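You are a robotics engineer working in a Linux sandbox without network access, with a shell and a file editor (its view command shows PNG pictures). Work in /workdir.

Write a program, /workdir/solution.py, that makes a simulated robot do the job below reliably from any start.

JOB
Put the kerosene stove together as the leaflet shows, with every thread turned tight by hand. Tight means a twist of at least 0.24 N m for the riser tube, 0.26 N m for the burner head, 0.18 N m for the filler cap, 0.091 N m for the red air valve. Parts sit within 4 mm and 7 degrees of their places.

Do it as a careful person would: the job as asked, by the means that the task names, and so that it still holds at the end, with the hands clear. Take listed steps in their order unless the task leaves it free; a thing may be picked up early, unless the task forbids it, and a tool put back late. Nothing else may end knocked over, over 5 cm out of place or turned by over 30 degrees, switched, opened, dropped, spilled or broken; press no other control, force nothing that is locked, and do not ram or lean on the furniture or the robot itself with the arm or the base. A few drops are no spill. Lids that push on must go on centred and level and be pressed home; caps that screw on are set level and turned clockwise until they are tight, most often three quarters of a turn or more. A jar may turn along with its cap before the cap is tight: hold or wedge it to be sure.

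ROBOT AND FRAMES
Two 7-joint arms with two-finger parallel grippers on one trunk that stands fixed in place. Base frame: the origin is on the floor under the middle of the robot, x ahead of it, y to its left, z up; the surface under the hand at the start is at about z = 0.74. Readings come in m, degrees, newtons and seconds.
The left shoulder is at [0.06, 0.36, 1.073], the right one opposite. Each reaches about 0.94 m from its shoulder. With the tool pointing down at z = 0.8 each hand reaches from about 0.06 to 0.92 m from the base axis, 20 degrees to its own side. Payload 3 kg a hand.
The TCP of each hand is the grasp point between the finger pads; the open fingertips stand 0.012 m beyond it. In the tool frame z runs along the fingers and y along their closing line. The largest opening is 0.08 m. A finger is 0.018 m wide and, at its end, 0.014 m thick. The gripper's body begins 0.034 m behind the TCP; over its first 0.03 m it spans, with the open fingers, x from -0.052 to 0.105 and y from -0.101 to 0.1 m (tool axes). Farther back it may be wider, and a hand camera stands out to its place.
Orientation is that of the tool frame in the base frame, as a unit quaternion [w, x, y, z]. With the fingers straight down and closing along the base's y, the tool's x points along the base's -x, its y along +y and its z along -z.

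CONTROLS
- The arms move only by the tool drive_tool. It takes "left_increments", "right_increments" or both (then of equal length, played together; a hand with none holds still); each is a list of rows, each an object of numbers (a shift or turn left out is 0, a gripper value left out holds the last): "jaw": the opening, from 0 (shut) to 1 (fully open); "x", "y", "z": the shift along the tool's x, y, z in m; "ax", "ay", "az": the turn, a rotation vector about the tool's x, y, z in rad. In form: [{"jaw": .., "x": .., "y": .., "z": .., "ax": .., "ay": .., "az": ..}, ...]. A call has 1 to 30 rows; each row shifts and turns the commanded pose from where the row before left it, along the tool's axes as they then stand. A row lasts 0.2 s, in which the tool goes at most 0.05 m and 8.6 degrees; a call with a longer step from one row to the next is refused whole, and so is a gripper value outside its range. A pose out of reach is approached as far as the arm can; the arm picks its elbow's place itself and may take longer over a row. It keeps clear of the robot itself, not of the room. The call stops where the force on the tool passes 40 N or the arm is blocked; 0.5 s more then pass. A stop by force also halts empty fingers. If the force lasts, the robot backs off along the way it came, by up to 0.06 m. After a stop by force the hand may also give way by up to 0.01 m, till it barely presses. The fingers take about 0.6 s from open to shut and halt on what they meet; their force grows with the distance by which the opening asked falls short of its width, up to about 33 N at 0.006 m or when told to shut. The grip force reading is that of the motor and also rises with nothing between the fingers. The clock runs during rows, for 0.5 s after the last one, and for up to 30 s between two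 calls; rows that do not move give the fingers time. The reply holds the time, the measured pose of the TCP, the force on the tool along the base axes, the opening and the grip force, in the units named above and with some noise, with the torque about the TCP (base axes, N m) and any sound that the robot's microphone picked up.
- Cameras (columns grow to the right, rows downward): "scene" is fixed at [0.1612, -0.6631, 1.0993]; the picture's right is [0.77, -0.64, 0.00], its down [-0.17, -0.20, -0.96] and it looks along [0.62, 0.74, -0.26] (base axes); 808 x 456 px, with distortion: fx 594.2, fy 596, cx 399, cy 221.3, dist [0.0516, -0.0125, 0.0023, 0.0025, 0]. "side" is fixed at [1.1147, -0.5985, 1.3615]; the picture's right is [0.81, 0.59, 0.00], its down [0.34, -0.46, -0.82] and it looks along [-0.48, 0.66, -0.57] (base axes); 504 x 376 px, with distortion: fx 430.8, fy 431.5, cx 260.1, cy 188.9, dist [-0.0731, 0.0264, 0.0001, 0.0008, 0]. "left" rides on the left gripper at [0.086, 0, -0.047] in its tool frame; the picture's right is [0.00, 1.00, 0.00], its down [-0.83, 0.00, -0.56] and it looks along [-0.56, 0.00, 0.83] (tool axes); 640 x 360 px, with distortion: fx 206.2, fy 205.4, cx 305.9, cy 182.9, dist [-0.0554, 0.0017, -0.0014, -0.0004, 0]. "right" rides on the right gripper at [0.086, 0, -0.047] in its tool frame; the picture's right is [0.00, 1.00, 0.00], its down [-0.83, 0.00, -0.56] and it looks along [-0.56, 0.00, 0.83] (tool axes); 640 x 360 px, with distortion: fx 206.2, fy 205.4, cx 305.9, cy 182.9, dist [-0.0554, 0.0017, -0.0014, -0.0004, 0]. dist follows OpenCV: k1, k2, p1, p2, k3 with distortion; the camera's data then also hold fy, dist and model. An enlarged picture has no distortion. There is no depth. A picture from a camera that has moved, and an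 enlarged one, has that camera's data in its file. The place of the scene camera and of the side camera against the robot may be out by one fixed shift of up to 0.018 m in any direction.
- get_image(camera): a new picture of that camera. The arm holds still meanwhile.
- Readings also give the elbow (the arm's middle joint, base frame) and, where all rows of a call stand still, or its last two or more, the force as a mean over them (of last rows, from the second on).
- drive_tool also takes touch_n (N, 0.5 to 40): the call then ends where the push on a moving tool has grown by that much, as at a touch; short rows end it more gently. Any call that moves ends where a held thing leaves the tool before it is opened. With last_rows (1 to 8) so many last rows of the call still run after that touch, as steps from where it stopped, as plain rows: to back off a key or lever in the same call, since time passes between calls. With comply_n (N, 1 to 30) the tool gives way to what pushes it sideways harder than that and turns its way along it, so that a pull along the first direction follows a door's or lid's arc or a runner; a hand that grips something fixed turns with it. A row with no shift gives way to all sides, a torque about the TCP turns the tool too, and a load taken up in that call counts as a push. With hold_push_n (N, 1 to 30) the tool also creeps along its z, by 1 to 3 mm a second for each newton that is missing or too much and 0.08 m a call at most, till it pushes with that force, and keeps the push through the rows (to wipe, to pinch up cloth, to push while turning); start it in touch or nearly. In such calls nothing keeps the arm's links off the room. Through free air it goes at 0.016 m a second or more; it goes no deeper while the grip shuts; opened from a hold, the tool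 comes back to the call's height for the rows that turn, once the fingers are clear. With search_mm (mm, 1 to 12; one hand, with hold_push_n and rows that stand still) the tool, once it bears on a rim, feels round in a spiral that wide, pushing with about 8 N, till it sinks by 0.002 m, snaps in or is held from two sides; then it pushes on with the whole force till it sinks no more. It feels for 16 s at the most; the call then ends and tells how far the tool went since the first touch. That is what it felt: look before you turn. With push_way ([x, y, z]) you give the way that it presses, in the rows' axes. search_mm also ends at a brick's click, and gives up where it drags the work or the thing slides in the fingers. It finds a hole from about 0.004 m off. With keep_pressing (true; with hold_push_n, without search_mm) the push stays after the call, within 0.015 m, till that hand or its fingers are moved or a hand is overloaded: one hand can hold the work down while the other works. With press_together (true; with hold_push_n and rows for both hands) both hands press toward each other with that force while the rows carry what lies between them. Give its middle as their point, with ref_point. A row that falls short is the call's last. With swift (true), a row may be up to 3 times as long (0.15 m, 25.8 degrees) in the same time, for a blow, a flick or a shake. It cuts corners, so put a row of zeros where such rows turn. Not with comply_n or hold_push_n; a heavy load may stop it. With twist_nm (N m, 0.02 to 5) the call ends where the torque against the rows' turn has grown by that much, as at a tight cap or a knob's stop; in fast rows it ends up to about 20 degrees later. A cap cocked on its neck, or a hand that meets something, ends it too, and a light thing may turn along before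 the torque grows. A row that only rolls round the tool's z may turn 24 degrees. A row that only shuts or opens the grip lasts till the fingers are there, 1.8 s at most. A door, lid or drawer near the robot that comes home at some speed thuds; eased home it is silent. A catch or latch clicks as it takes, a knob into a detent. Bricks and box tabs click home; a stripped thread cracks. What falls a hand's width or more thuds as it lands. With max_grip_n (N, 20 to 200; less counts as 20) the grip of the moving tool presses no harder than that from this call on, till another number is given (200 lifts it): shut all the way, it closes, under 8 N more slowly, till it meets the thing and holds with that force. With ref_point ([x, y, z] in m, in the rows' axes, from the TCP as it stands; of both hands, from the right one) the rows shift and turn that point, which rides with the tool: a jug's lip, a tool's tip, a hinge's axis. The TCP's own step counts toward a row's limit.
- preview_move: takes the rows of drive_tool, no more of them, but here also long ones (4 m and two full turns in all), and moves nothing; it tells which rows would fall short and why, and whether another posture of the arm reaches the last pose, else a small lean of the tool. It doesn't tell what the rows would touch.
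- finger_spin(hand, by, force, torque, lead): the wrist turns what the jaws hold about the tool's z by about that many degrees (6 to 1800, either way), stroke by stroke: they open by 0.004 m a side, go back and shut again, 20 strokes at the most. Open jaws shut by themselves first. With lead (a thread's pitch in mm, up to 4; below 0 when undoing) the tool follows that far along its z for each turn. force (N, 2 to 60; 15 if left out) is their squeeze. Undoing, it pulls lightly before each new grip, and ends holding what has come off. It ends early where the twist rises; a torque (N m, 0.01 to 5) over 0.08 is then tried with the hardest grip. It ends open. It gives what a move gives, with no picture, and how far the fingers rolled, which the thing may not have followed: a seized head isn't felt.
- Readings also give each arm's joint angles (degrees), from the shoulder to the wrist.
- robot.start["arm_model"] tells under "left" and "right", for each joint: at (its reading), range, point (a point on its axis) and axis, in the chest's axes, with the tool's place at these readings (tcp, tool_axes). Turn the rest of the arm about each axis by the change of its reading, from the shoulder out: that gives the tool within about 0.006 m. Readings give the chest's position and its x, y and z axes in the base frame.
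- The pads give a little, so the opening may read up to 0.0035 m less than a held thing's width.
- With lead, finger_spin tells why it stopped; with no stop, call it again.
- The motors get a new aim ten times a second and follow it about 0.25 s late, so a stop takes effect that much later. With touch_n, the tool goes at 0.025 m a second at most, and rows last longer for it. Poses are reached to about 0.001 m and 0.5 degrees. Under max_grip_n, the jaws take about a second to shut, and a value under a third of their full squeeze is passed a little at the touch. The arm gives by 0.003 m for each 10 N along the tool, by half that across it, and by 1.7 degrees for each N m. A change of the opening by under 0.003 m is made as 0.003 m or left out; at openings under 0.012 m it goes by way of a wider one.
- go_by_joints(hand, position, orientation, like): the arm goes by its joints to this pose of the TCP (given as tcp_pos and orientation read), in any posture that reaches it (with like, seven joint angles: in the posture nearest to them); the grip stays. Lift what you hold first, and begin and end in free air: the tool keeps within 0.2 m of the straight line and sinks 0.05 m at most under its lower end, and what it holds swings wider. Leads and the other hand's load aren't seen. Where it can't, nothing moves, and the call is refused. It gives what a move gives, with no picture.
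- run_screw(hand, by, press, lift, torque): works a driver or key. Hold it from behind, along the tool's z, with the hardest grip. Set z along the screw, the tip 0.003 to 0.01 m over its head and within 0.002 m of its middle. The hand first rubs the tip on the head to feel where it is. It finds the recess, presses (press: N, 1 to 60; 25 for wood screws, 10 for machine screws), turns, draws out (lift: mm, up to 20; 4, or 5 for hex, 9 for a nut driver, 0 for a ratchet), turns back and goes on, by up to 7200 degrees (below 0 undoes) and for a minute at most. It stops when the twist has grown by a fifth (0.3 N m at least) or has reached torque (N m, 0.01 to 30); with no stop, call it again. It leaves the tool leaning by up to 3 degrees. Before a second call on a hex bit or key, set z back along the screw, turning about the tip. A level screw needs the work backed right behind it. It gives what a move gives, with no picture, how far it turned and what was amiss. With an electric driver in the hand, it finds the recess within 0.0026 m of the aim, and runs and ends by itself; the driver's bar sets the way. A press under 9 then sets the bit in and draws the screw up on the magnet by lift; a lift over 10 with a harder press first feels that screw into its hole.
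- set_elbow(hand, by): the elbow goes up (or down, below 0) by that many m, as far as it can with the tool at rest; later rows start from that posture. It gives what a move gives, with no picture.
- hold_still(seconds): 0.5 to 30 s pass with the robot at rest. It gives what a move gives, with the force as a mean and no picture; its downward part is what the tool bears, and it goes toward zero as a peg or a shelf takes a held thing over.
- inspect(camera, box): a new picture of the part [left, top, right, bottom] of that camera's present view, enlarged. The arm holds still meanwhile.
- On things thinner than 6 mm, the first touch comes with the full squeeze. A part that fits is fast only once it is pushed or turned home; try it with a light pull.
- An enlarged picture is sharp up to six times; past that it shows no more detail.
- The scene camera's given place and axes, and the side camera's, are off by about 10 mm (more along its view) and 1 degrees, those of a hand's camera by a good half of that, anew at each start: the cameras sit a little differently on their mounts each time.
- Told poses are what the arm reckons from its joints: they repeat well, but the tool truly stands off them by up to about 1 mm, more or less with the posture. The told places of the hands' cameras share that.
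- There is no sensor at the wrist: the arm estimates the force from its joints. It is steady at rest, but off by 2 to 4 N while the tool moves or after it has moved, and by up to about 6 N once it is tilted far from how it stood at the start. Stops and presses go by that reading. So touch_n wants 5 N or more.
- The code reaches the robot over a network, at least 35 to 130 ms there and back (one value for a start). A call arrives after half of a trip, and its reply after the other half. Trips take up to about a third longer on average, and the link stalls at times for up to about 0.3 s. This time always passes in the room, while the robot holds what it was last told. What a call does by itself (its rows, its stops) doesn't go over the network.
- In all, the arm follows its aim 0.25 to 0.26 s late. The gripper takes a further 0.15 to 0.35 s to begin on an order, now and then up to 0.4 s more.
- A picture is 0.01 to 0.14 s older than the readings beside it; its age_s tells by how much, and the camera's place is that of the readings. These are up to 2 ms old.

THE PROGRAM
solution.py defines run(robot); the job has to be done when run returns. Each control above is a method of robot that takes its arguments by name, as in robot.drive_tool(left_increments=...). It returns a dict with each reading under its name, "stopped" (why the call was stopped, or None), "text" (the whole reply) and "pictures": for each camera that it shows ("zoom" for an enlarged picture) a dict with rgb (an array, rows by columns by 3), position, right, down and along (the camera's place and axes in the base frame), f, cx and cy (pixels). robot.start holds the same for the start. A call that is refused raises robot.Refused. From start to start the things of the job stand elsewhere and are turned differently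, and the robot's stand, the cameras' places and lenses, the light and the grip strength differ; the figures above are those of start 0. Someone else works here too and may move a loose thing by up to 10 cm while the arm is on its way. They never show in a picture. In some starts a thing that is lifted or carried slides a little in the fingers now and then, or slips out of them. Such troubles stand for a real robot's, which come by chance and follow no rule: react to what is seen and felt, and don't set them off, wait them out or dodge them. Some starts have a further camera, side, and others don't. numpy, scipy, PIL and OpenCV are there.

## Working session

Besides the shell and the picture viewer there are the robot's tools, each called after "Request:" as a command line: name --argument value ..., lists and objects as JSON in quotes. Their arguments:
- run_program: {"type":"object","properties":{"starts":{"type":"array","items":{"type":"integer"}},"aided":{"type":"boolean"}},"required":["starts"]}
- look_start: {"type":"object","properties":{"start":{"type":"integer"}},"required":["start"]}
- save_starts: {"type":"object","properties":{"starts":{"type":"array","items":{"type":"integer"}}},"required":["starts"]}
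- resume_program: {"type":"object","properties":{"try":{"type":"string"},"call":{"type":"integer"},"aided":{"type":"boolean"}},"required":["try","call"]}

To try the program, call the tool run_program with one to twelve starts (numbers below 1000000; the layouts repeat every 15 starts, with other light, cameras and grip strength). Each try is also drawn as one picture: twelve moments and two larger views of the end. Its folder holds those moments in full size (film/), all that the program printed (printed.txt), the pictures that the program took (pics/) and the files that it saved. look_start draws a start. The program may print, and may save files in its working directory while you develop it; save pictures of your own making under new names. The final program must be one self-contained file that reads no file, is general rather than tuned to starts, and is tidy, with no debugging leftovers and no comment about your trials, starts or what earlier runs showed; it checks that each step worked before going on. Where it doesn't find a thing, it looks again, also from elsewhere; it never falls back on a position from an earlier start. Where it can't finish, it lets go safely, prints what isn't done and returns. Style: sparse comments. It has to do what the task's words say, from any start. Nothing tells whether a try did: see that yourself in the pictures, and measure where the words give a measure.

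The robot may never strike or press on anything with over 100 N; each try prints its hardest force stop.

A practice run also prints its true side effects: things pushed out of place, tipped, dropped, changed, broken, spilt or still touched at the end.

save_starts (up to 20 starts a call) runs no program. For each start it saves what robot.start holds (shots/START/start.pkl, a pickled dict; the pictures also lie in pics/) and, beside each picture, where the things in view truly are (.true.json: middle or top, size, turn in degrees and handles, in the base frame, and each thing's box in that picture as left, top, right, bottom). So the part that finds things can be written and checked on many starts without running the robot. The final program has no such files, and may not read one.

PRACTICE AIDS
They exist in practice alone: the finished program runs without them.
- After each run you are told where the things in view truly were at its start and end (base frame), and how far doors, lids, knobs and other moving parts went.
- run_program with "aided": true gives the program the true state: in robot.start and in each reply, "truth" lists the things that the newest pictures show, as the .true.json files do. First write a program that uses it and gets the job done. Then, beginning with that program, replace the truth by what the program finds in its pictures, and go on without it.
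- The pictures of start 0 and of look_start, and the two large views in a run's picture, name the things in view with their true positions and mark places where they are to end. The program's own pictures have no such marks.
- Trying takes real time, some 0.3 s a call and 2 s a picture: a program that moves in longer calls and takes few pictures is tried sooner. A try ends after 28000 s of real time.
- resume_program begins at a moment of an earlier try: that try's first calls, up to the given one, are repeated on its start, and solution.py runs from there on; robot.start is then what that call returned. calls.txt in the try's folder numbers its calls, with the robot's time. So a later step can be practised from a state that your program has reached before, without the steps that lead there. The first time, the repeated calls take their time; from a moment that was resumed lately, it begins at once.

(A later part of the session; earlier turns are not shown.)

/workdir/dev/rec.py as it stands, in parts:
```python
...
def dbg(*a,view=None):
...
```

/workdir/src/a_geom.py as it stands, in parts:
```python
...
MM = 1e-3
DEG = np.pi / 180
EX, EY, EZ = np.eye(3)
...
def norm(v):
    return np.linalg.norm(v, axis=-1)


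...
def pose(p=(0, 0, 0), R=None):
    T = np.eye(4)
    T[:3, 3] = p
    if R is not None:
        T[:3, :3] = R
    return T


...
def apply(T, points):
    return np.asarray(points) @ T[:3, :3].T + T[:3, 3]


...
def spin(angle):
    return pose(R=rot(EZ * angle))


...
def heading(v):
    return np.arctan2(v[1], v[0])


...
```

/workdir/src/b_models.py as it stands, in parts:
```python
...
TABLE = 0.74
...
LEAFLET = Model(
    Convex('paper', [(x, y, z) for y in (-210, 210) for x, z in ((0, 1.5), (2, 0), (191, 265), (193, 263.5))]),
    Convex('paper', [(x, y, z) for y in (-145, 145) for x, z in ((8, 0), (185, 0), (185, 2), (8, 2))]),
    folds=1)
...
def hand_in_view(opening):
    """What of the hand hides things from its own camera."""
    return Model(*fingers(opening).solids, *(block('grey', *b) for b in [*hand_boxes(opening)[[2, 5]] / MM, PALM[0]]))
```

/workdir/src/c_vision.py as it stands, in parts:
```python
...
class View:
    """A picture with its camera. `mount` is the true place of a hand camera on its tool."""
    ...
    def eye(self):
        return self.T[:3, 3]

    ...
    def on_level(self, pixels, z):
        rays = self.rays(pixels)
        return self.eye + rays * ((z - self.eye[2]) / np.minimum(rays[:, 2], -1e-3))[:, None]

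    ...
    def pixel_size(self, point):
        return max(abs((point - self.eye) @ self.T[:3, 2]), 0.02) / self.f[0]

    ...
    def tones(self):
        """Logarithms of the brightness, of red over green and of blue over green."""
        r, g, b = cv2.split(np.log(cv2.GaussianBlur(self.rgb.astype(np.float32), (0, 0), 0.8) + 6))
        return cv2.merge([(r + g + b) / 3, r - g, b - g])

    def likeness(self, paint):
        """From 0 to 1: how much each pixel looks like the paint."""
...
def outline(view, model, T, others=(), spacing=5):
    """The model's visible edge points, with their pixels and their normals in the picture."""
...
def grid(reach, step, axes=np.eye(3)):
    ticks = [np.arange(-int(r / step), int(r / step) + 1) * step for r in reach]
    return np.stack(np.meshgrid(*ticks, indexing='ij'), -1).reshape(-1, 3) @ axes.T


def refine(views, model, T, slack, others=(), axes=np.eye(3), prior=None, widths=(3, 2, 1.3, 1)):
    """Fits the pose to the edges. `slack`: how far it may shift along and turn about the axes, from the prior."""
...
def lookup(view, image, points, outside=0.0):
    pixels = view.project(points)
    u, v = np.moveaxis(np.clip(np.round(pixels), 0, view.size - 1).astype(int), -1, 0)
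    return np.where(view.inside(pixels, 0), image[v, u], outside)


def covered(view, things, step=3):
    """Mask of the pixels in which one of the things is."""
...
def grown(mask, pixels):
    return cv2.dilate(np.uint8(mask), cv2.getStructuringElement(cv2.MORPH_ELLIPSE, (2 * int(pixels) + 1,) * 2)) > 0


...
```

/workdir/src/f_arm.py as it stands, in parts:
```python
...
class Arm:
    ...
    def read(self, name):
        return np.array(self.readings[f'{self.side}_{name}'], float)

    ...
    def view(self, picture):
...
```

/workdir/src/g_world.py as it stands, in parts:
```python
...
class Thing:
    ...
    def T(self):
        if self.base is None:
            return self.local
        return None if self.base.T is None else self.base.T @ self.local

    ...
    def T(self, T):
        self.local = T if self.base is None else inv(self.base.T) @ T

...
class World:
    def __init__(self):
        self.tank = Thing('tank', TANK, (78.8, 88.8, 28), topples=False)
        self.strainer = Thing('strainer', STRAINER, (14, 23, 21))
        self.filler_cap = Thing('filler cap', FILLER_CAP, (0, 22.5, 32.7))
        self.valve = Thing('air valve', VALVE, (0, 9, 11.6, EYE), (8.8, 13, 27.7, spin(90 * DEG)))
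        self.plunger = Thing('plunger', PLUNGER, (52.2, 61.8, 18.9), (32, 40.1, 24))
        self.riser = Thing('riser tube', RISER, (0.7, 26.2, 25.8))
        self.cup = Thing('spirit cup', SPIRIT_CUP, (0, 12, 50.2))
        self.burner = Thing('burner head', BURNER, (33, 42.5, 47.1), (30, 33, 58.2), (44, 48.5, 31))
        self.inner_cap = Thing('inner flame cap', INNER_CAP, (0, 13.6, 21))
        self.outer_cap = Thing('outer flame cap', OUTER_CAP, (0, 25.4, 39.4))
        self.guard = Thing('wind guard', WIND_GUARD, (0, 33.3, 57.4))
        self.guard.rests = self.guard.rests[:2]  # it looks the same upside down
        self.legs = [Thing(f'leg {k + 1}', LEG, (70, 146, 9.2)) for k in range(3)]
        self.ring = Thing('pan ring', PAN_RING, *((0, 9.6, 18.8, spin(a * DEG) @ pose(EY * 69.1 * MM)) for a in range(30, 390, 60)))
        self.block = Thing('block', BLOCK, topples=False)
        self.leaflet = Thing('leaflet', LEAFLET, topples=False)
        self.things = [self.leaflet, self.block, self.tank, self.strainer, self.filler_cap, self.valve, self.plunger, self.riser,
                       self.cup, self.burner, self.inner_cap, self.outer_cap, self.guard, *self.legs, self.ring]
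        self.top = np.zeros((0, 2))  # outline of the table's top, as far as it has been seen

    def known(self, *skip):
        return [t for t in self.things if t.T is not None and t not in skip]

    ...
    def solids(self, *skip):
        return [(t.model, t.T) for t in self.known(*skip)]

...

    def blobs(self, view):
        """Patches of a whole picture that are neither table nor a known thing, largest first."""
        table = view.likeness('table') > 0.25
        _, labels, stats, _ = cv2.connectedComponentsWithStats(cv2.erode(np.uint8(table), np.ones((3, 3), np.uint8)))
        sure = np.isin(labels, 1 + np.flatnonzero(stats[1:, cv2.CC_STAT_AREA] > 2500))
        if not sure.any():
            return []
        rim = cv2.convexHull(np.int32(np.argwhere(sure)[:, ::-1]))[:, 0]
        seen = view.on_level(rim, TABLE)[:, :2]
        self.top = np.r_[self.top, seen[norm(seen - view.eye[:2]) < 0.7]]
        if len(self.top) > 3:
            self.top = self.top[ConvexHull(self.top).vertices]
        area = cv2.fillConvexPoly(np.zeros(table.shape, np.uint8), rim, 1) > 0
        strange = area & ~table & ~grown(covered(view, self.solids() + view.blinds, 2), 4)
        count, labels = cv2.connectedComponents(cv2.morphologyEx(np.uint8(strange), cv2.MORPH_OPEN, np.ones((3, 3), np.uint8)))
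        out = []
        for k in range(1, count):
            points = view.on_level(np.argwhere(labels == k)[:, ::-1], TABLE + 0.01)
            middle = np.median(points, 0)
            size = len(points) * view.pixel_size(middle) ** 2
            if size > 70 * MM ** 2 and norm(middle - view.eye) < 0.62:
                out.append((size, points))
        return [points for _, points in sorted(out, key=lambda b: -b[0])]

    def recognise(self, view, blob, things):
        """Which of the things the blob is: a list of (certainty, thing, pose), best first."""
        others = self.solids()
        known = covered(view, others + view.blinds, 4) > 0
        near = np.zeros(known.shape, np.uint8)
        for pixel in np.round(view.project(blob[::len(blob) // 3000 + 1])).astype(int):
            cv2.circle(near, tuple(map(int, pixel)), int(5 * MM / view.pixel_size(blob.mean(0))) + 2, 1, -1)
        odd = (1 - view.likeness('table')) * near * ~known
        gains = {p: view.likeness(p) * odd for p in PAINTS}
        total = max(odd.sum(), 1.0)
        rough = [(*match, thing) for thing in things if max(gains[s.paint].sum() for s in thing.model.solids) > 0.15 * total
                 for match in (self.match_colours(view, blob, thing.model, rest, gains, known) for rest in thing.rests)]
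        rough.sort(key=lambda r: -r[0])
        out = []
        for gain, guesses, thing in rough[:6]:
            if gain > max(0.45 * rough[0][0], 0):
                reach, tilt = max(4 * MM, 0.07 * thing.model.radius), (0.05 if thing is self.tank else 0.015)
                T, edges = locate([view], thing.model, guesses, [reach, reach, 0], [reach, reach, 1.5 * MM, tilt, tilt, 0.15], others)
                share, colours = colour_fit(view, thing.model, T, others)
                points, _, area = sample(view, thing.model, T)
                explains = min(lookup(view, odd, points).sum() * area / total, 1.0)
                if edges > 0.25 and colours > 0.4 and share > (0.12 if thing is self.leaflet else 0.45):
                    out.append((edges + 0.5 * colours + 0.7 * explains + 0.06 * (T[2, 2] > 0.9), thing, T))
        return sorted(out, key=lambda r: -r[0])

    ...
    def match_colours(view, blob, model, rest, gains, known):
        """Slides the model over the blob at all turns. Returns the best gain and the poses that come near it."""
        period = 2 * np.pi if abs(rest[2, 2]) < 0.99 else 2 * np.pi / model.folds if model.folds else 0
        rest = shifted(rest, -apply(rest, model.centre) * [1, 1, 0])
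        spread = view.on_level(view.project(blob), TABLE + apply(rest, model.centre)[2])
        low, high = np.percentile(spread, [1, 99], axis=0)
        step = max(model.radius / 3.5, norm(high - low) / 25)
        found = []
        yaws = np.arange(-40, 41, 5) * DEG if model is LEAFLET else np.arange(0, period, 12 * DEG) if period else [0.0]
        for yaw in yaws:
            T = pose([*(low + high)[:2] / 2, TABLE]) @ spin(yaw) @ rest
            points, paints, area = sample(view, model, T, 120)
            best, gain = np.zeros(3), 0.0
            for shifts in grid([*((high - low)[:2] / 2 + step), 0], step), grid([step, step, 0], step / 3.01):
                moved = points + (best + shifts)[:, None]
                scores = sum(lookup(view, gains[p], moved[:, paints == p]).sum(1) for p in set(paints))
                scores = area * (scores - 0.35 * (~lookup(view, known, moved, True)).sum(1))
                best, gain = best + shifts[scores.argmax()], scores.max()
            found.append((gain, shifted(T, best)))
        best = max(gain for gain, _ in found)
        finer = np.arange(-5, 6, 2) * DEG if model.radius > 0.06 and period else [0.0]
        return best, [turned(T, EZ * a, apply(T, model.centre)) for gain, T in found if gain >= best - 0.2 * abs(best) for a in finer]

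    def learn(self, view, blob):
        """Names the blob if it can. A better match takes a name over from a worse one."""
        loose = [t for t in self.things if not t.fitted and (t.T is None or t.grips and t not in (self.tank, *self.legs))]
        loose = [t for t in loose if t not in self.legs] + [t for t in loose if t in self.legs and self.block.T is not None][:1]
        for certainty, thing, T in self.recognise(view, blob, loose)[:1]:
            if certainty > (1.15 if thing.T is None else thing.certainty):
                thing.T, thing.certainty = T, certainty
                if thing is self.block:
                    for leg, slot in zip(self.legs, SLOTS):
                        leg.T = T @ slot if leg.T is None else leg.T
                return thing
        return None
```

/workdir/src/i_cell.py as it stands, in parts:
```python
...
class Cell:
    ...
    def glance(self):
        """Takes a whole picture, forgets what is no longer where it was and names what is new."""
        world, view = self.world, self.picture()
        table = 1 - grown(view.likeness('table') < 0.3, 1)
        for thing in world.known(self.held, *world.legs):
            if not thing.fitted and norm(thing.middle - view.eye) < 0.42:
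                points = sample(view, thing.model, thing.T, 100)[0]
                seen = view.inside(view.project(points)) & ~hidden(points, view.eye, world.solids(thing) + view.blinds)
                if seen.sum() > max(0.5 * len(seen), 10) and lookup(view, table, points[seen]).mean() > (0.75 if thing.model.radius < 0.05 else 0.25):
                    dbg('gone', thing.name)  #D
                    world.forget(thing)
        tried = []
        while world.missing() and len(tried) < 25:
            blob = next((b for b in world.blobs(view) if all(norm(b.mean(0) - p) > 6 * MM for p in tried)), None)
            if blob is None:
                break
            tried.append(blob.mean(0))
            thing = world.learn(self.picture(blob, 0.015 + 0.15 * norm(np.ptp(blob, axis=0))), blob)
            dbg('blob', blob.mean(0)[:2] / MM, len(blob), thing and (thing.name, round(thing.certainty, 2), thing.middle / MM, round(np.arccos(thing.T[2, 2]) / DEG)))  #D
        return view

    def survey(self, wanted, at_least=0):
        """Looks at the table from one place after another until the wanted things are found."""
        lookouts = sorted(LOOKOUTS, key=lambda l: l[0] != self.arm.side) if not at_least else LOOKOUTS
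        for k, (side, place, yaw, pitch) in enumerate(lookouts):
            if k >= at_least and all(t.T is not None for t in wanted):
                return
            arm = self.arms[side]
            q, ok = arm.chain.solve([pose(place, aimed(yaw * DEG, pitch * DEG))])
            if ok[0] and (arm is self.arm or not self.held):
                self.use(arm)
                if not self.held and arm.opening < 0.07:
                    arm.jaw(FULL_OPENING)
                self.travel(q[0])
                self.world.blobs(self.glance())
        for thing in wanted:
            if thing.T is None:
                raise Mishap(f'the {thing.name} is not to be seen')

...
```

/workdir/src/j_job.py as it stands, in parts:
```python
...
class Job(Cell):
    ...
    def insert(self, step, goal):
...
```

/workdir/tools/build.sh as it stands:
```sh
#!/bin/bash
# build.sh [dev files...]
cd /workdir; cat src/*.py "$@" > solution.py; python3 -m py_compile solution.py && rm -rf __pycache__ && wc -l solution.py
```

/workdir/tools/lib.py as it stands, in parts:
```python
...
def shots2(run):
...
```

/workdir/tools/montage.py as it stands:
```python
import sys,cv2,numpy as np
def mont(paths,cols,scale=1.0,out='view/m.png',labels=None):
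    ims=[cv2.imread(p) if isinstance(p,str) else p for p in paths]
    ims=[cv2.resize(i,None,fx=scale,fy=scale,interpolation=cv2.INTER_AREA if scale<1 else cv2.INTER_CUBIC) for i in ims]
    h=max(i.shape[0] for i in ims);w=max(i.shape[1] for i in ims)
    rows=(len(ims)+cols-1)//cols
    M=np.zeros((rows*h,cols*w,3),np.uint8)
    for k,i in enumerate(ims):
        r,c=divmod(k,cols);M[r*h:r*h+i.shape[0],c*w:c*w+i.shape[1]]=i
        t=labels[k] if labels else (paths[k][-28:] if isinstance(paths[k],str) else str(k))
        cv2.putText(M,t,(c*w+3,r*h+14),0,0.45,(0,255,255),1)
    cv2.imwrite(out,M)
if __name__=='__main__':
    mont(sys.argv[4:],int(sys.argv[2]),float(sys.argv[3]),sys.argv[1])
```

Request:
run_program --starts '[16]'

```text
start 16: the program crashed; ended at 2 s after 3 calls; force stops 0; side effects: none; picture: runs/009_start16/film.png
truly, at the start (base frame, m): stove tank middle [0.673, -0.028, 0.798], turned -6.0 degrees; fuel strainer middle [0.662, 0.118, 0.751], turned 45.0 degrees; pump plunger middle [0.836, -0.446, 0.772], turned -157.0 degrees; copper spirit cup middle [0.816, -0.046, 0.746], turned -155.0 degrees; inner flame cap middle [0.586, -0.222, 0.747], turned 35.0 degrees; outer flame cap middle [0.655, -0.267, 0.753], turned 172.0 degrees; wind guard middle [0.73, -0.197, 0.757], turned 87.0 degrees; stove leg middle [0.812, -0.214, 0.828], turned -91.0 degrees; stove leg middle [0.811, -0.259, 0.828], turned -91.0 degrees; stove leg middle [0.81, -0.304, 0.828], turned -91.0 degrees; pan ring middle [0.78, 0.297, 0.747], turned -47.0 degrees; filler cap middle [0.813, 0.041, 0.756], turned 152.0 degrees; red air valve middle [0.806, 0.119, 0.746], turned -84.0 degrees; riser tube middle [0.595, -0.278, 0.753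], turned -106.0 degrees; burner head middle [0.862, -0.148, 0.77], turned 82.0 degrees
truly, at the end (base frame, m): stove tank middle [0.673, -0.028, 0.798], turned -6.0 degrees; fuel strainer middle [0.662, 0.118, 0.751], turned 45.0 degrees; pump plunger middle [0.836, -0.446, 0.772], turned -157.0 degrees; copper spirit cup middle [0.816, -0.046, 0.746], turned -155.0 degrees; inner flame cap middle [0.586, -0.222, 0.747], turned 35.0 degrees; outer flame cap middle [0.655, -0.267, 0.753], turned 172.0 degrees; wind guard middle [0.73, -0.197, 0.757], turned 87.0 degrees; stove leg middle [0.812, -0.214, 0.828], turned -91.0 degrees; stove leg middle [0.811, -0.259, 0.828], turned -91.0 degrees; stove leg middle [0.81, -0.304, 0.828], turned -91.0 degrees; pan ring middle [0.78, 0.297, 0.747], turned -47.0 degrees; filler cap middle [0.813, 0.041, 0.756], turned 152.0 degrees; red air valve middle [0.806, 0.119, 0.746], turned -84.0 degrees; riser tube middle [0.595, -0.278, 0.753], turned -106.0 degrees; burner head middle [0.862, -0.148, 0.77], turned 82.0 degrees
Traceback (most recent call last):
  File "solution.py", line 1548, in run
    arm.calibrate()
    ~~~~~~~~~~~~~^^
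  File "solution.py", line 811, in calibrate
    views = [self.picture(apply(self.T, model.cloud[model.cloud[:, 1] * s >= 0]), reach + 2 * MM) for s in sides]
             ~~~~~~~~~~~~^^^^^^^^^^^^^^^^^^^^^^^^^^^^^^^^^^^^^^^^^^^^^^^^^^^^^^^^^^^^^^^^^^^^^^^^
  File "solution.py", line 792, in picture
    return self.view(self.call('inspect', camera=self.side, box=box)['pictures']['zoom'])
                     ~~~~~~~~~^^^^^^^^^^^^^^^^^^^^^^^^^^^^^^^^^^^^^^
  File "solution.py", line 1569, in _count
    r=_call(self,control,**k); CALLS[0]+=1; CLOCK[0]=r['clock']; return r
                                                     ~^^^^^^^^^
KeyError: 'clock'
```

```bash
cd /workdir; sed -i "s/CLOCK\[0\]=r\['clock'\]/CLOCK[0]=r.get('clock',CLOCK[0])/" dev/rec.py; tools/build.sh dev/rec.py; wc -l src/*; which pyflakes pylint
```

```text
1585 solution.py
  256 src/a_geom.py
   97 src/b_models.py
  263 src/c_vision.py
   77 src/e_kin.py
  124 src/f_arm.py
  172 src/g_world.py
  181 src/h_plan.py
  214 src/i_cell.py
  176 src/j_job.py
 1560 total
which: no pyflakes in (/usr/local/sbin:/usr/local/bin:/usr/sbin:/usr/bin:/sbin:/bin)
which: no pylint in (/usr/local/sbin:/usr/local/bin:/usr/sbin:/usr/bin:/sbin:/bin)
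```

Request:
run_program --starts '[16]' --aided true

```text
start 16: the program crashed; ended at 157 s after 115 calls; force stops 0; side effects: none; picture: runs/010_start16/film.png
truly, at the start (base frame, m): stove tank middle [0.673, -0.028, 0.798], turned -6.0 degrees; fuel strainer middle [0.662, 0.118, 0.751], turned 45.0 degrees; pump plunger middle [0.836, -0.446, 0.772], turned -157.0 degrees; copper spirit cup middle [0.816, -0.046, 0.746], turned -155.0 degrees; inner flame cap middle [0.586, -0.222, 0.747], turned 35.0 degrees; outer flame cap middle [0.655, -0.267, 0.753], turned 172.0 degrees; wind guard middle [0.73, -0.197, 0.757], turned 87.0 degrees; stove leg middle [0.812, -0.214, 0.828], turned -91.0 degrees; stove leg middle [0.811, -0.259, 0.828], turned -91.0 degrees; stove leg middle [0.81, -0.304, 0.828], turned -91.0 degrees; pan ring middle [0.78, 0.297, 0.747], turned -47.0 degrees; filler cap middle [0.813, 0.041, 0.756], turned 152.0 degrees; red air valve middle [0.806, 0.119, 0.746], turned -84.0 degrees; riser tube middle [0.595, -0.278, 0.753], turned -106.0 degrees; burner head middle [0.862, -0.148, 0.77], turned 82.0 degrees
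truly, at the end (base frame, m): stove tank middle [0.673, -0.028, 0.798], turned -6.0 degrees; fuel strainer middle [0.662, 0.118, 0.751], turned 45.0 degrees; pump plunger middle [0.836, -0.446, 0.772], turned -157.0 degrees; copper spirit cup middle [0.816, -0.046, 0.746], turned -155.0 degrees; inner flame cap middle [0.586, -0.222, 0.747], turned 35.0 degrees; outer flame cap middle [0.655, -0.267, 0.753], turned 172.0 degrees; wind guard middle [0.73, -0.197, 0.757], turned 87.0 degrees; stove leg middle [0.812, -0.214, 0.828], turned -91.0 degrees; stove leg middle [0.811, -0.259, 0.828], turned -91.0 degrees; stove leg middle [0.81, -0.304, 0.828], turned -91.0 degrees; pan ring middle [0.78, 0.297, 0.747], turned -47.0 degrees; filler cap middle [0.813, 0.041, 0.756], turned 152.0 degrees; red air valve middle [0.806, 0.119, 0.746], turned -84.0 degrees; riser tube middle [0.595, -0.278, 0.753], turned -106.0 degrees; burner head middle [0.862, -0.148, 0.77], turned 82.0 degrees; kerosene stove leaflet middle [1.076, -0.003, 0.873], turned -83.0 degrees
Traceback (most recent call last):
  File "solution.py", line 1549, in run
    job.survey(job.world.things, 4)
    ~~~~~~~~~~^^^^^^^^^^^^^^^^^^^^^
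  File "solution.py", line 1282, in survey
    raise Mishap(f'the {thing.name} is not to be seen')
<run_path>.Mishap: the leaflet is not to be seen
```

```bash
cd /workdir; cat $(ls -d runs/* | tail -1)/log.txt | cut -c1-260
```

```text
#23 21s/22 blob [781.37 305.39] 1818 ('pan ring', 1.94, ([790.26, 305.99, 746.85]), 0) 
#24 21s/27 blob [815.39 38.08] 297 ('filler cap', 1.84, ([815.9 , 40.27, 753.85]), 0) 
#25 21s/30 blob [664.07 112.2 ] 131 ('strainer', 1.98, ([663.89, 118.56, 751.07]), 0) 
#26 21s/32 blob [805.74 120.51] 97 ('air valve', 1.65, ([807.96, 119.54, 745.31]), 90) 
#31 34s/42 blob [681.03 -38.54] 7919 ('tank', 1.86, ([674.01, -28.05, 796.6 ]), 0) 
#32 34s/45 blob [733.97 -204.87] 852 ('wind guard', 1.88, ([732.47, -197.52, 754.26]), 0) 
#33 34s/49 blob [877.32 -163.23] 548 ('burner head', 1.82, ([864.77, -147.23, 768.56]), 0) 
#34 34s/51 blob [817.38 -45.07] 480 ('spirit cup', 1.77, ([819.58, -45.62, 743.07]), 0) 
#35 34s/54 blob [655.55 -270.87] 403 ('outer flame cap', 1.9, ([656.52, -267.65, 751.15]), 0) 
#36 34s/57 blob [597.51 -274.38] 374 ('riser tube', 1.76, ([596.77, -278.26, 750.43]), 90) 
#37 34s/60 blob [586.69 -222.5 ] 103 ('inner flame cap', 1.88, ([587.94, -220.25, 747.05]), 0) 
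#47 62s/74 blob [819.09 -326.83] 4352 ('block', 1.79, ([812.66, -316.43, 753.93]), 1) 
#48 62s/77 blob [861.79 -485.33] 144 ('plunger', 1.87, ([839.35, -450.53, 773.59]), 0) 
#49 62s/79 blob [736.39 -197.24] 53 None 
#58 77s/90 blob [1091.93 -37.08] 12631 None 
#59 77s/92 blob [1201.64 -216.97] 35 None 
#65 86s/100 blob [990.93 60.42] 5584 None 
#81 106s/119 blob [1102.11 -29.51] 18093 None 
#93 125s/137 blob [1111.69 98.65] 10365 None 
#99 134s/147 blob [1000.04 24.58] 7675 None 
#115 156s/168 blob [1089.24 50.24] 15149 None 
```

```bash
cd /workdir; ls runs/010_start16/pics | tr '\n' ' ' | cut -c1-1500; echo; cat runs/010_start16/pics/0*_zoom.json | head -c 600; echo; python3 - <<'EOF'
import sys,glob; sys.path.insert(0,'tools')
from montage import mont
f=sorted(glob.glob('runs/010_start16/pics/*_left.png')+glob.glob('runs/010_start16/pics/*_right.png'))
print(len(f)); mont([f[i] for i in (3,4,6,7,8,10)],2,1)
EOF
```

```text
000_left.json 000_left.png 000_right.json 000_right.png 000_scene.json 000_scene.png 000_side.json 000_side.png 003_zoom.json 003_zoom.png 007_zoom.json 007_zoom.png 008_zoom.json 008_zoom.png 011_zoom.json 011_zoom.png 015_zoom.json 015_zoom.png 016_zoom.json 016_zoom.png 025_left.json 025_left.png 026_zoom.json 026_zoom.png 027_zoom.json 027_zoom.png 029_zoom.json 029_zoom.png 030_zoom.json 030_zoom.png 035_left.json 035_left.png 036_zoom.json 036_zoom.png 037_zoom.json 037_zoom.png 039_zoom.json 039_zoom.png 040_zoom.json 040_zoom.png 041_zoom.json 041_zoom.png 042_zoom.json 042_zoom.png 044_zoom.json 044_zoom.png 055_right.json 055_right.png 056_zoom.json 056_zoom.png 057_zoom.json 057_zoom.png 059_zoom.json 059_zoom.png 064_right.json 064_right.png 069_right.json 069_right.png 070_zoom.json 070_zoom.png 071_zoom.json 071_zoom.png 077_right.json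 077_right.png 078_zoom.json 078_zoom.png 083_right.json 083_right.png 089_right.json 089_right.png 096_right.json 096_right.png 097_zoom.json 097_zoom.png 111_left.json 111_left.png 112_zoom.json 112_zoom.png 118_left.json 118_left.png 119_zoom.json 119_zoom.png 124_left.json 124_left.png 130_left.json 130_left.png 136_left.json 136_left.png 137_zoom.json 137_zoom.png 

{"position": [0.4988, 0.1729, 1.0985], "right": [0.0022, 1.0, 0.0004], "down": [0.827, -0.0021, 0.5622], "along": [0.5622, -0.0009, -0.827], "f": 313.3, "cx": 322.1, "cy": 55.2, "age_s": 0.085}{"position": [0.4988, 0.1729, 1.0985], "right": [0.0022, 1.0, 0.0004], "down": [0.827, -0.0021, 0.5622], "along": [0.5622, -0.0009, -0.827], "f": 470.5, "cx": 704.9, "cy": -128.2, "age_s": 0.091}{"position": [0.4988, 0.1729, 1.0985], "right": [0.0022, 1.0, 0.0004], "down": [0.827, -0.0021, 0.5622], "along": [0.5622, -0.0009, -0.827], "f": 491.5, "cx": -26.7, "cy": -138.6, "age_s": 0.08}{"position": [0.37
16
```

View /workdir/view/m.png

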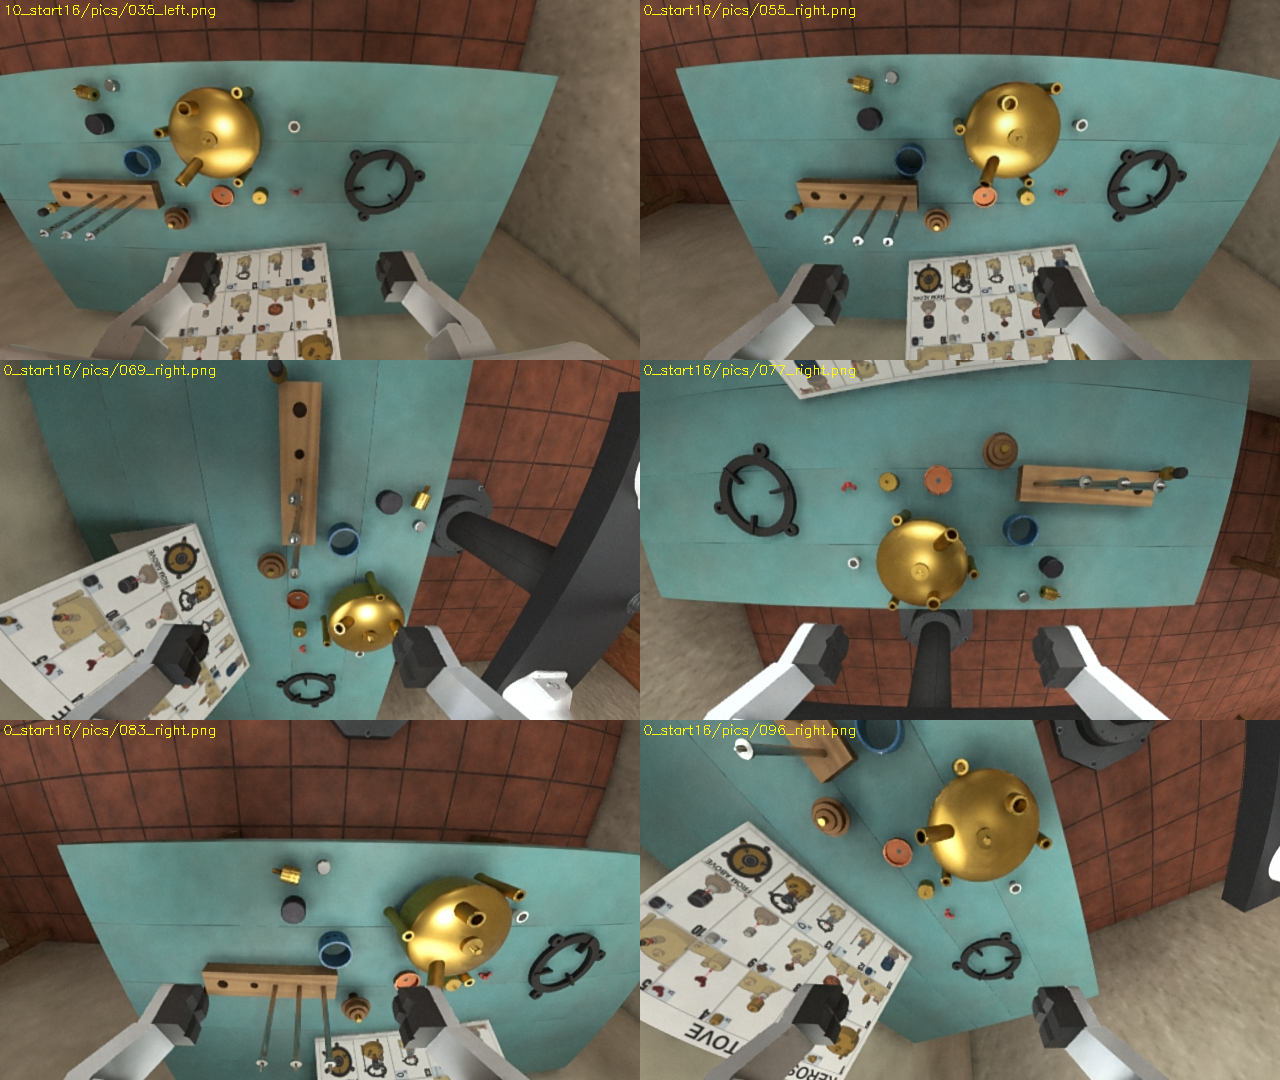

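```bash
cd /workdir; python3 - <<'EOF'
s=open('src/g_world.py').read()
i=s.index("    def blobs("); j=s.index("    def recognise(")
s=s[:i]+'''    def table_in(self, view):
        """Masks of a whole picture: the bare table, and all within its outline."""
        table = view.likeness('table') > 0.25
        _, labels, stats, _ = cv2.connectedComponentsWithStats(cv2.erode(np.uint8(table), np.ones((3, 3), np.uint8)))
        sure = np.isin(labels, 1 + np.flatnonzero(stats[1:, cv2.CC_STAT_AREA] > 2500))
        if not sure.any():
            return table, sure
        rim = cv2.convexHull(np.int32(np.argwhere(sure)[:, ::-1]))[:, 0]
        seen = view.on_level(rim, TABLE)[:, :2]
        self.top = np.r_[self.top, seen[norm(seen - view.eye[:2]) < 0.7]]
        return table, cv2.fillConvexPoly(np.zeros(table.shape, np.uint8), rim, 1) > 0

    def find_leaflet(self, view):
        """Adds the picture to the evidence for where the leaflet leans: paper on the board, table at its foot."""
        table, area = self.table_in(view)
        free = ~grown(covered(view, view.blinds), 3)
        paper = (view.likeness('paper') * area - 1.5 * table) * free
        board = np.array([(s * 0.19, y, s * 0.265) for s in (0.02, 0.06, 0.12, 0.2, 0.3, 0.45) for y in np.linspace(-0.2, 0.2, 11)])
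        foot = board[:11] * EY - 0.008 * EX
        places, yaws = grid([0.12, 0.4, 0], 0.01) + [1.0, 0, TABLE], np.arange(-33, 34, 3) * DEG
        self.leaflet_views.append(view)
        self.leaflet_votes += np.array([lookup(view, paper, apply(spin(a), board) + places[:, None]).sum(1)
                                        + 2 * lookup(view, table * free, apply(spin(a), foot) + places[:, None]).sum(1) for a in yaws])
        a, p = np.unravel_index(self.leaflet_votes.argmax(), self.leaflet_votes.shape)
        if self.leaflet_votes[a, p] > 28:
            slack = [0.01, 0.01, 1e-4, 1e-4, 1e-4, 0.04]
            self.leaflet.T = refine(self.leaflet_views, LEAFLET, pose(places[p]) @ spin(yaws[a]), slack, widths=(4, 3, 2, 1.3))[0]
        dbg('leaflet', self.leaflet_votes[a, p], places[p], yaws[a] / DEG, self.leaflet.T is not None and (self.leaflet.T[:3, 3] / MM, heading(self.leaflet.T[:3, 0]) / DEG))  #D

    def blobs(self, view):
        """Patches of a whole picture that are neither table nor a known thing, largest first."""
        table, area = self.table_in(view)
        strange = area & ~table & ~grown(covered(view, self.solids() + view.blinds, 2), 4)
        count, labels = cv2.connectedComponents(cv2.morphologyEx(np.uint8(strange), cv2.MORPH_OPEN, np.ones((3, 3), np.uint8)))
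        out = []
        for k in range(1, count):
            points = view.on_level(np.argwhere(labels == k)[:, ::-1], TABLE + 0.01)
            middle = np.median(points, 0)
            size = len(points) * view.pixel_size(middle) ** 2
            if size > 70 * MM ** 2 and norm(middle - view.eye) < 0.62:
                out.append((size, points))
        return [points for _, points in sorted(out, key=lambda b: -b[0])]

'''+s[j:]
s=s.replace("share > (0.12 if thing is self.leaflet else 0.45)","share > 0.45")
s=s.replace("""        yaws = np.arange(-40, 41, 5) * DEG if model is LEAFLET else np.arange(0, period, 12 * DEG) if period else [0.0]
        for yaw in yaws:
""","""        for yaw in np.arange(0, period, 12 * DEG) if period else [0.0]:
""")
s=s.replace("loose = [t for t in self.things if not t.fitted","loose = [t for t in self.things[1:] if not t.fitted")
s=s.replace("""as far as it has been seen
""","""as far as it has been seen
        self.leaflet_views, self.leaflet_votes = [], 0.0
""")
open('src/g_world.py','w').write(s)
s=open('src/i_cell.py').read()
s=s.replace("""        table = 1 - grown(view.likeness('table') < 0.3, 1)
        for thing in world.known(self.held, *world.legs):""","""        if world.leaflet.T is None or len(world.leaflet_views) < 4:
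            world.find_leaflet(view)
        table = 1 - grown(view.likeness('table') < 0.3, 1)
        for thing in world.known(self.held, world.leaflet, *world.legs):""")
s=s.replace("self.world.blobs(self.glance())","self.glance()")
open('src/i_cell.py','w').write(s)
EOF
echo "dbg=lambda *a,**k: print(*a)" >> tools/lib.py
cat > dev/t_leaf.py <<'EOF'
exec(open('/workdir/tools/lib.py').read())
import time
np.set_printoptions(legacy='1.25')
for run in sorted(glob.glob('runs/008*')):
    W=World(); print(run)
    for s in shots2(run):
        if s['tag']!='full': continue
        v=View(s,s['mount']); v.blinds=[(hand_in_view(0.08),v.tool)]
        teal=(v.tones[...,1]<-0.16)&(np.abs(v.tones[...,2]+0.03)<0.15); v.table_tone=np.median(v.tones[teal],0)
        W.find_leaflet(v)
EOF
time python3 dev/t_leaf.py | cut -c1-120
```

```text
runs/008_start16
leaflet 51.46615607943386 [ 0.98 -0.03  0.74] 9.0 (array([985.23, -26.13, 740.01]), 6.350659438468796)
leaflet 95.58540409058332 [ 0.98 -0.01  0.74] 9.0 (array([985.19, -26.26, 740.  ]), 6.492605262724539)
leaflet 144.01261160895228 [ 0.98 -0.01  0.74] 9.0 (array([986.44, -25.58, 740.02]), 7.163046151617084)
leaflet 192.322728572879 [ 0.98 -0.01  0.74] 6.0 (array([985.21, -15.08, 740.04]), 7.763801172722366)
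runs/008_start17
leaflet 43.36682253703475 [0.99 0.04 0.74] -14.999999999999998 (array([992.4 ,  45.84, 740.02]), -15.375915204553207)
leaflet 88.79000403173268 [0.99 0.06 0.74] -14.999999999999998 (array([991.14,  48.08, 740.03]), -14.126040171237468)
leaflet 128.2042404227832 [0.99 0.05 0.74] -14.999999999999998 (array([991.67,  49.71, 740.03]), -13.641720273176668)
leaflet 193.55502082043677 [0.99 0.05 0.74] -14.999999999999998 (array([991.46,  49.91, 740.04]), -13.658713327187)
runs/008_start18
leaflet 23.71756963431835 [0.99 0.09 0.74] 9.0 False
leaflet 71.07549739256501 [0.99 0.08 0.74] 9.0 (array([992.68,  81.62, 740.02]), 9.864929894947712)
leaflet 111.61979738296941 [0.99 0.09 0.74] 9.0 (array([993.86,  80.79, 740.03]), 9.852358266648189)
leaflet 162.70129180373624 [0.99 0.09 0.74] 9.0 (array([994.04,  81.68, 740.07]), 9.917145040531532)
runs/008_start19
leaflet 46.6001600921154 [0.99 0.2  0.74] 0.0 (array([985.95, 198.8 , 740.01]), -0.31197559376675554)
leaflet 109.57130741514266 [0.99 0.19 0.74] 0.0 (array([986.37, 197.7 , 740.03]), -0.28297137694348706)
leaflet 152.8289246801287 [0.99 0.19 0.74] 0.0 (array([986.09, 199.09, 740.05]), -0.18637100255723518)
leaflet 218.1661316715181 [0.98 0.19 0.74] 0.0 (array([985.95, 199.73, 740.09]), -0.17052733469521053)
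runs/008_start20
leaflet 57.98648262023926 [ 0.96 -0.07  0.74] 3.0 (array([956.42, -62.4 , 739.99]), 1.6988641245485852)
leaflet 103.82125834468752 [ 0.95 -0.03  0.74] 0.0 (array([956.62, -49.32, 740.  ]), 0.9560224773841138)
leaflet 156.05170597694814 [ 0.96 -0.04  0.74] 0.0 (array([956.68, -41.47, 740.05]), 1.0736053197937063)
leaflet 213.53940835781395 [ 0.96 -0.04  0.74] 0.0 (array([957.24, -34.35, 740.02]), 1.547742183129756)
runs/008_start21
leaflet 43.7437052577734 [ 0.98 -0.07  0.74] -9.0 (array([980.41, -73.36, 740.  ]), -8.703375660913824)
leaflet 86.0735899657011 [ 0.98 -0.07  0.74] -9.0 (array([980.69, -68.21, 740.01]), -8.870768343014982)
leaflet 149.20299269258976 [ 0.98 -0.07  0.74] -9.0 (array([980.31, -64.6 , 740.05]), -8.844263942882929)
leaflet 189.06672163307667 [ 0.98 -0.07  0.74] -9.0 (array([980.39, -59.59, 740.09]), -8.844139341970909)
runs/008_start22
leaflet 43.68332943320274 [0.97 0.21 0.74] -9.0 (array([970.21, 203.41, 740.02]), -8.816166971644535)
leaflet 104.74004905158654 [0.97 0.21 0.74] -9.0 (array([970.63, 203.6 , 740.03]), -8.468023569634434)
leaflet 154.3971781008877 [0.97 0.21 0.74] -9.0 (array([971.8 , 206.78, 740.05]), -8.253812380065122)
leaflet 227.53052388643846 [0.97 0.21 0.74] -9.0 (array([972.43, 208.08, 740.07]), -8.195127996107688)
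runs/008_start29
leaflet 39.1752367913723 [0.97 0.03 0.74] 12.0 (array([972.41,  49.15, 740.01]), 8.463612307960593)
leaflet 92.40288107097149 [0.97 0.06 0.74] 9.0 (array([971.98,  49.54, 740.01]), 8.793287088079017)
leaflet 139.36306432588026 [0.97 0.06 0.74] 9.0 (array([972.64,  50.66, 740.03]), 9.248967577310722)
leaflet 190.1500836624764 [0.97 0.06 0.74] 9.0 (array([971.98,  55.02, 740.1 ]), 9.581149415232801)
real	0m15.122s
user	0m17.553s
sys	0m0.729s
```

```bash
cd /workdir && ls -la src dev tools && wc -l src/*.py
```

```text
dev:
total 364
drwxr-xr-x  2 agent agent   4096 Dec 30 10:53 .
drwxr-xr-x 10 agent agent   4096 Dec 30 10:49 ..
-rw-r--r--  1 agent agent   2136 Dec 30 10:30 cal.pkl
-rw-r--r--  1 agent agent 246464 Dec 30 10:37 colors.pkl
-rw-r--r--  1 agent agent   2509 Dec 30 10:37 colors.py
-rw-r--r--  1 agent agent    833 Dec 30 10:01 e1.py
-rw-r--r--  1 agent agent   2771 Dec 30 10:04 e2.py
-rw-r--r--  1 agent agent   2721 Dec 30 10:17 e3.py
-rw-r--r--  1 agent agent   2089 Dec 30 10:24 e4.py
-rw-r--r--  1 agent agent    972 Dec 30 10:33 e5.py
-rw-r--r--  1 agent agent  24896 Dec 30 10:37 labels.pkl
-rw-r--r--  1 agent agent   1540 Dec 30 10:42 labels.py
-rw-r--r--  1 agent agent   2056 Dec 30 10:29 m_cal.py
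-rw-r--r--  1 agent agent   1431 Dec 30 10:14 m_fing.py
-rw-r--r--  1 agent agent    666 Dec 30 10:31 m_hand.py
-rw-r--r--  1 agent agent   4850 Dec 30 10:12 m_parts.py
-rw-r--r--  1 agent agent   2626 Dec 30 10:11 m_tank.py
-rw-r--r--  1 agent agent   1496 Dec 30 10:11 p_tank.pkl
-rw-r--r--  1 agent agent   1334 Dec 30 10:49 rec.py
-rw-r--r--  1 agent agent    259 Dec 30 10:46 t_grasp.py
-rw-r--r--  1 agent agent    430 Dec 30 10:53 t_leaf.py
-rw-r--r--  1 agent agent   2237 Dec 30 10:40 t_survey.py
-rw-r--r--  1 agent agent    463 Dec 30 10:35 v1.py
-rw-r--r--  1 agent agent   3888 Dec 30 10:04 x_base.py

src:
total 108
drwxr-xr-x  2 agent agent  4096 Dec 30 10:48 .
drwxr-xr-x 10 agent agent  4096 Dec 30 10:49 ..
-rw-r--r--  1 agent agent 10259 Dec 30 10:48 a_geom.py
-rw-r--r--  1 agent agent  5522 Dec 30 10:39 b_models.py
-rw-r--r--  1 agent agent 13754 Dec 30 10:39 c_vision.py
-rw-r--r--  1 agent agent  4116 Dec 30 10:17 e_kin.py
-rw-r--r--  1 agent agent  5535 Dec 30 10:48 f_arm.py
-rw-r--r--  1 agent agent 10758 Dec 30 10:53 g_world.py
-rw-r--r--  1 agent agent  8852 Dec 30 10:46 h_plan.py
-rw-r--r--  1 agent agent 11527 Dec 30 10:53 i_cell.py
-rw-r--r--  1 agent agent  9113 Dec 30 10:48 j_job.py

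tools:
total 24
drwxr-xr-x  2 agent agent 4096 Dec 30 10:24 .
drwxr-xr-x 10 agent agent 4096 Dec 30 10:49 ..
-rwxr-xr-x  1 agent agent  161 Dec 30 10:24 build.sh
-rw-r--r--  1 agent agent 3950 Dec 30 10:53 lib.py
-rw-r--r--  1 agent agent  791 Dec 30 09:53 montage.py
-rw-r--r--  1 agent agent  369 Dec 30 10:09 show.py
  256 src/a_geom.py
   97 src/b_models.py
  263 src/c_vision.py
   77 src/e_kin.py
  124 src/f_arm.py
  191 src/g_world.py
  181 src/h_plan.py
  216 src/i_cell.py
  176 src/j_job.py
 1581 total
```

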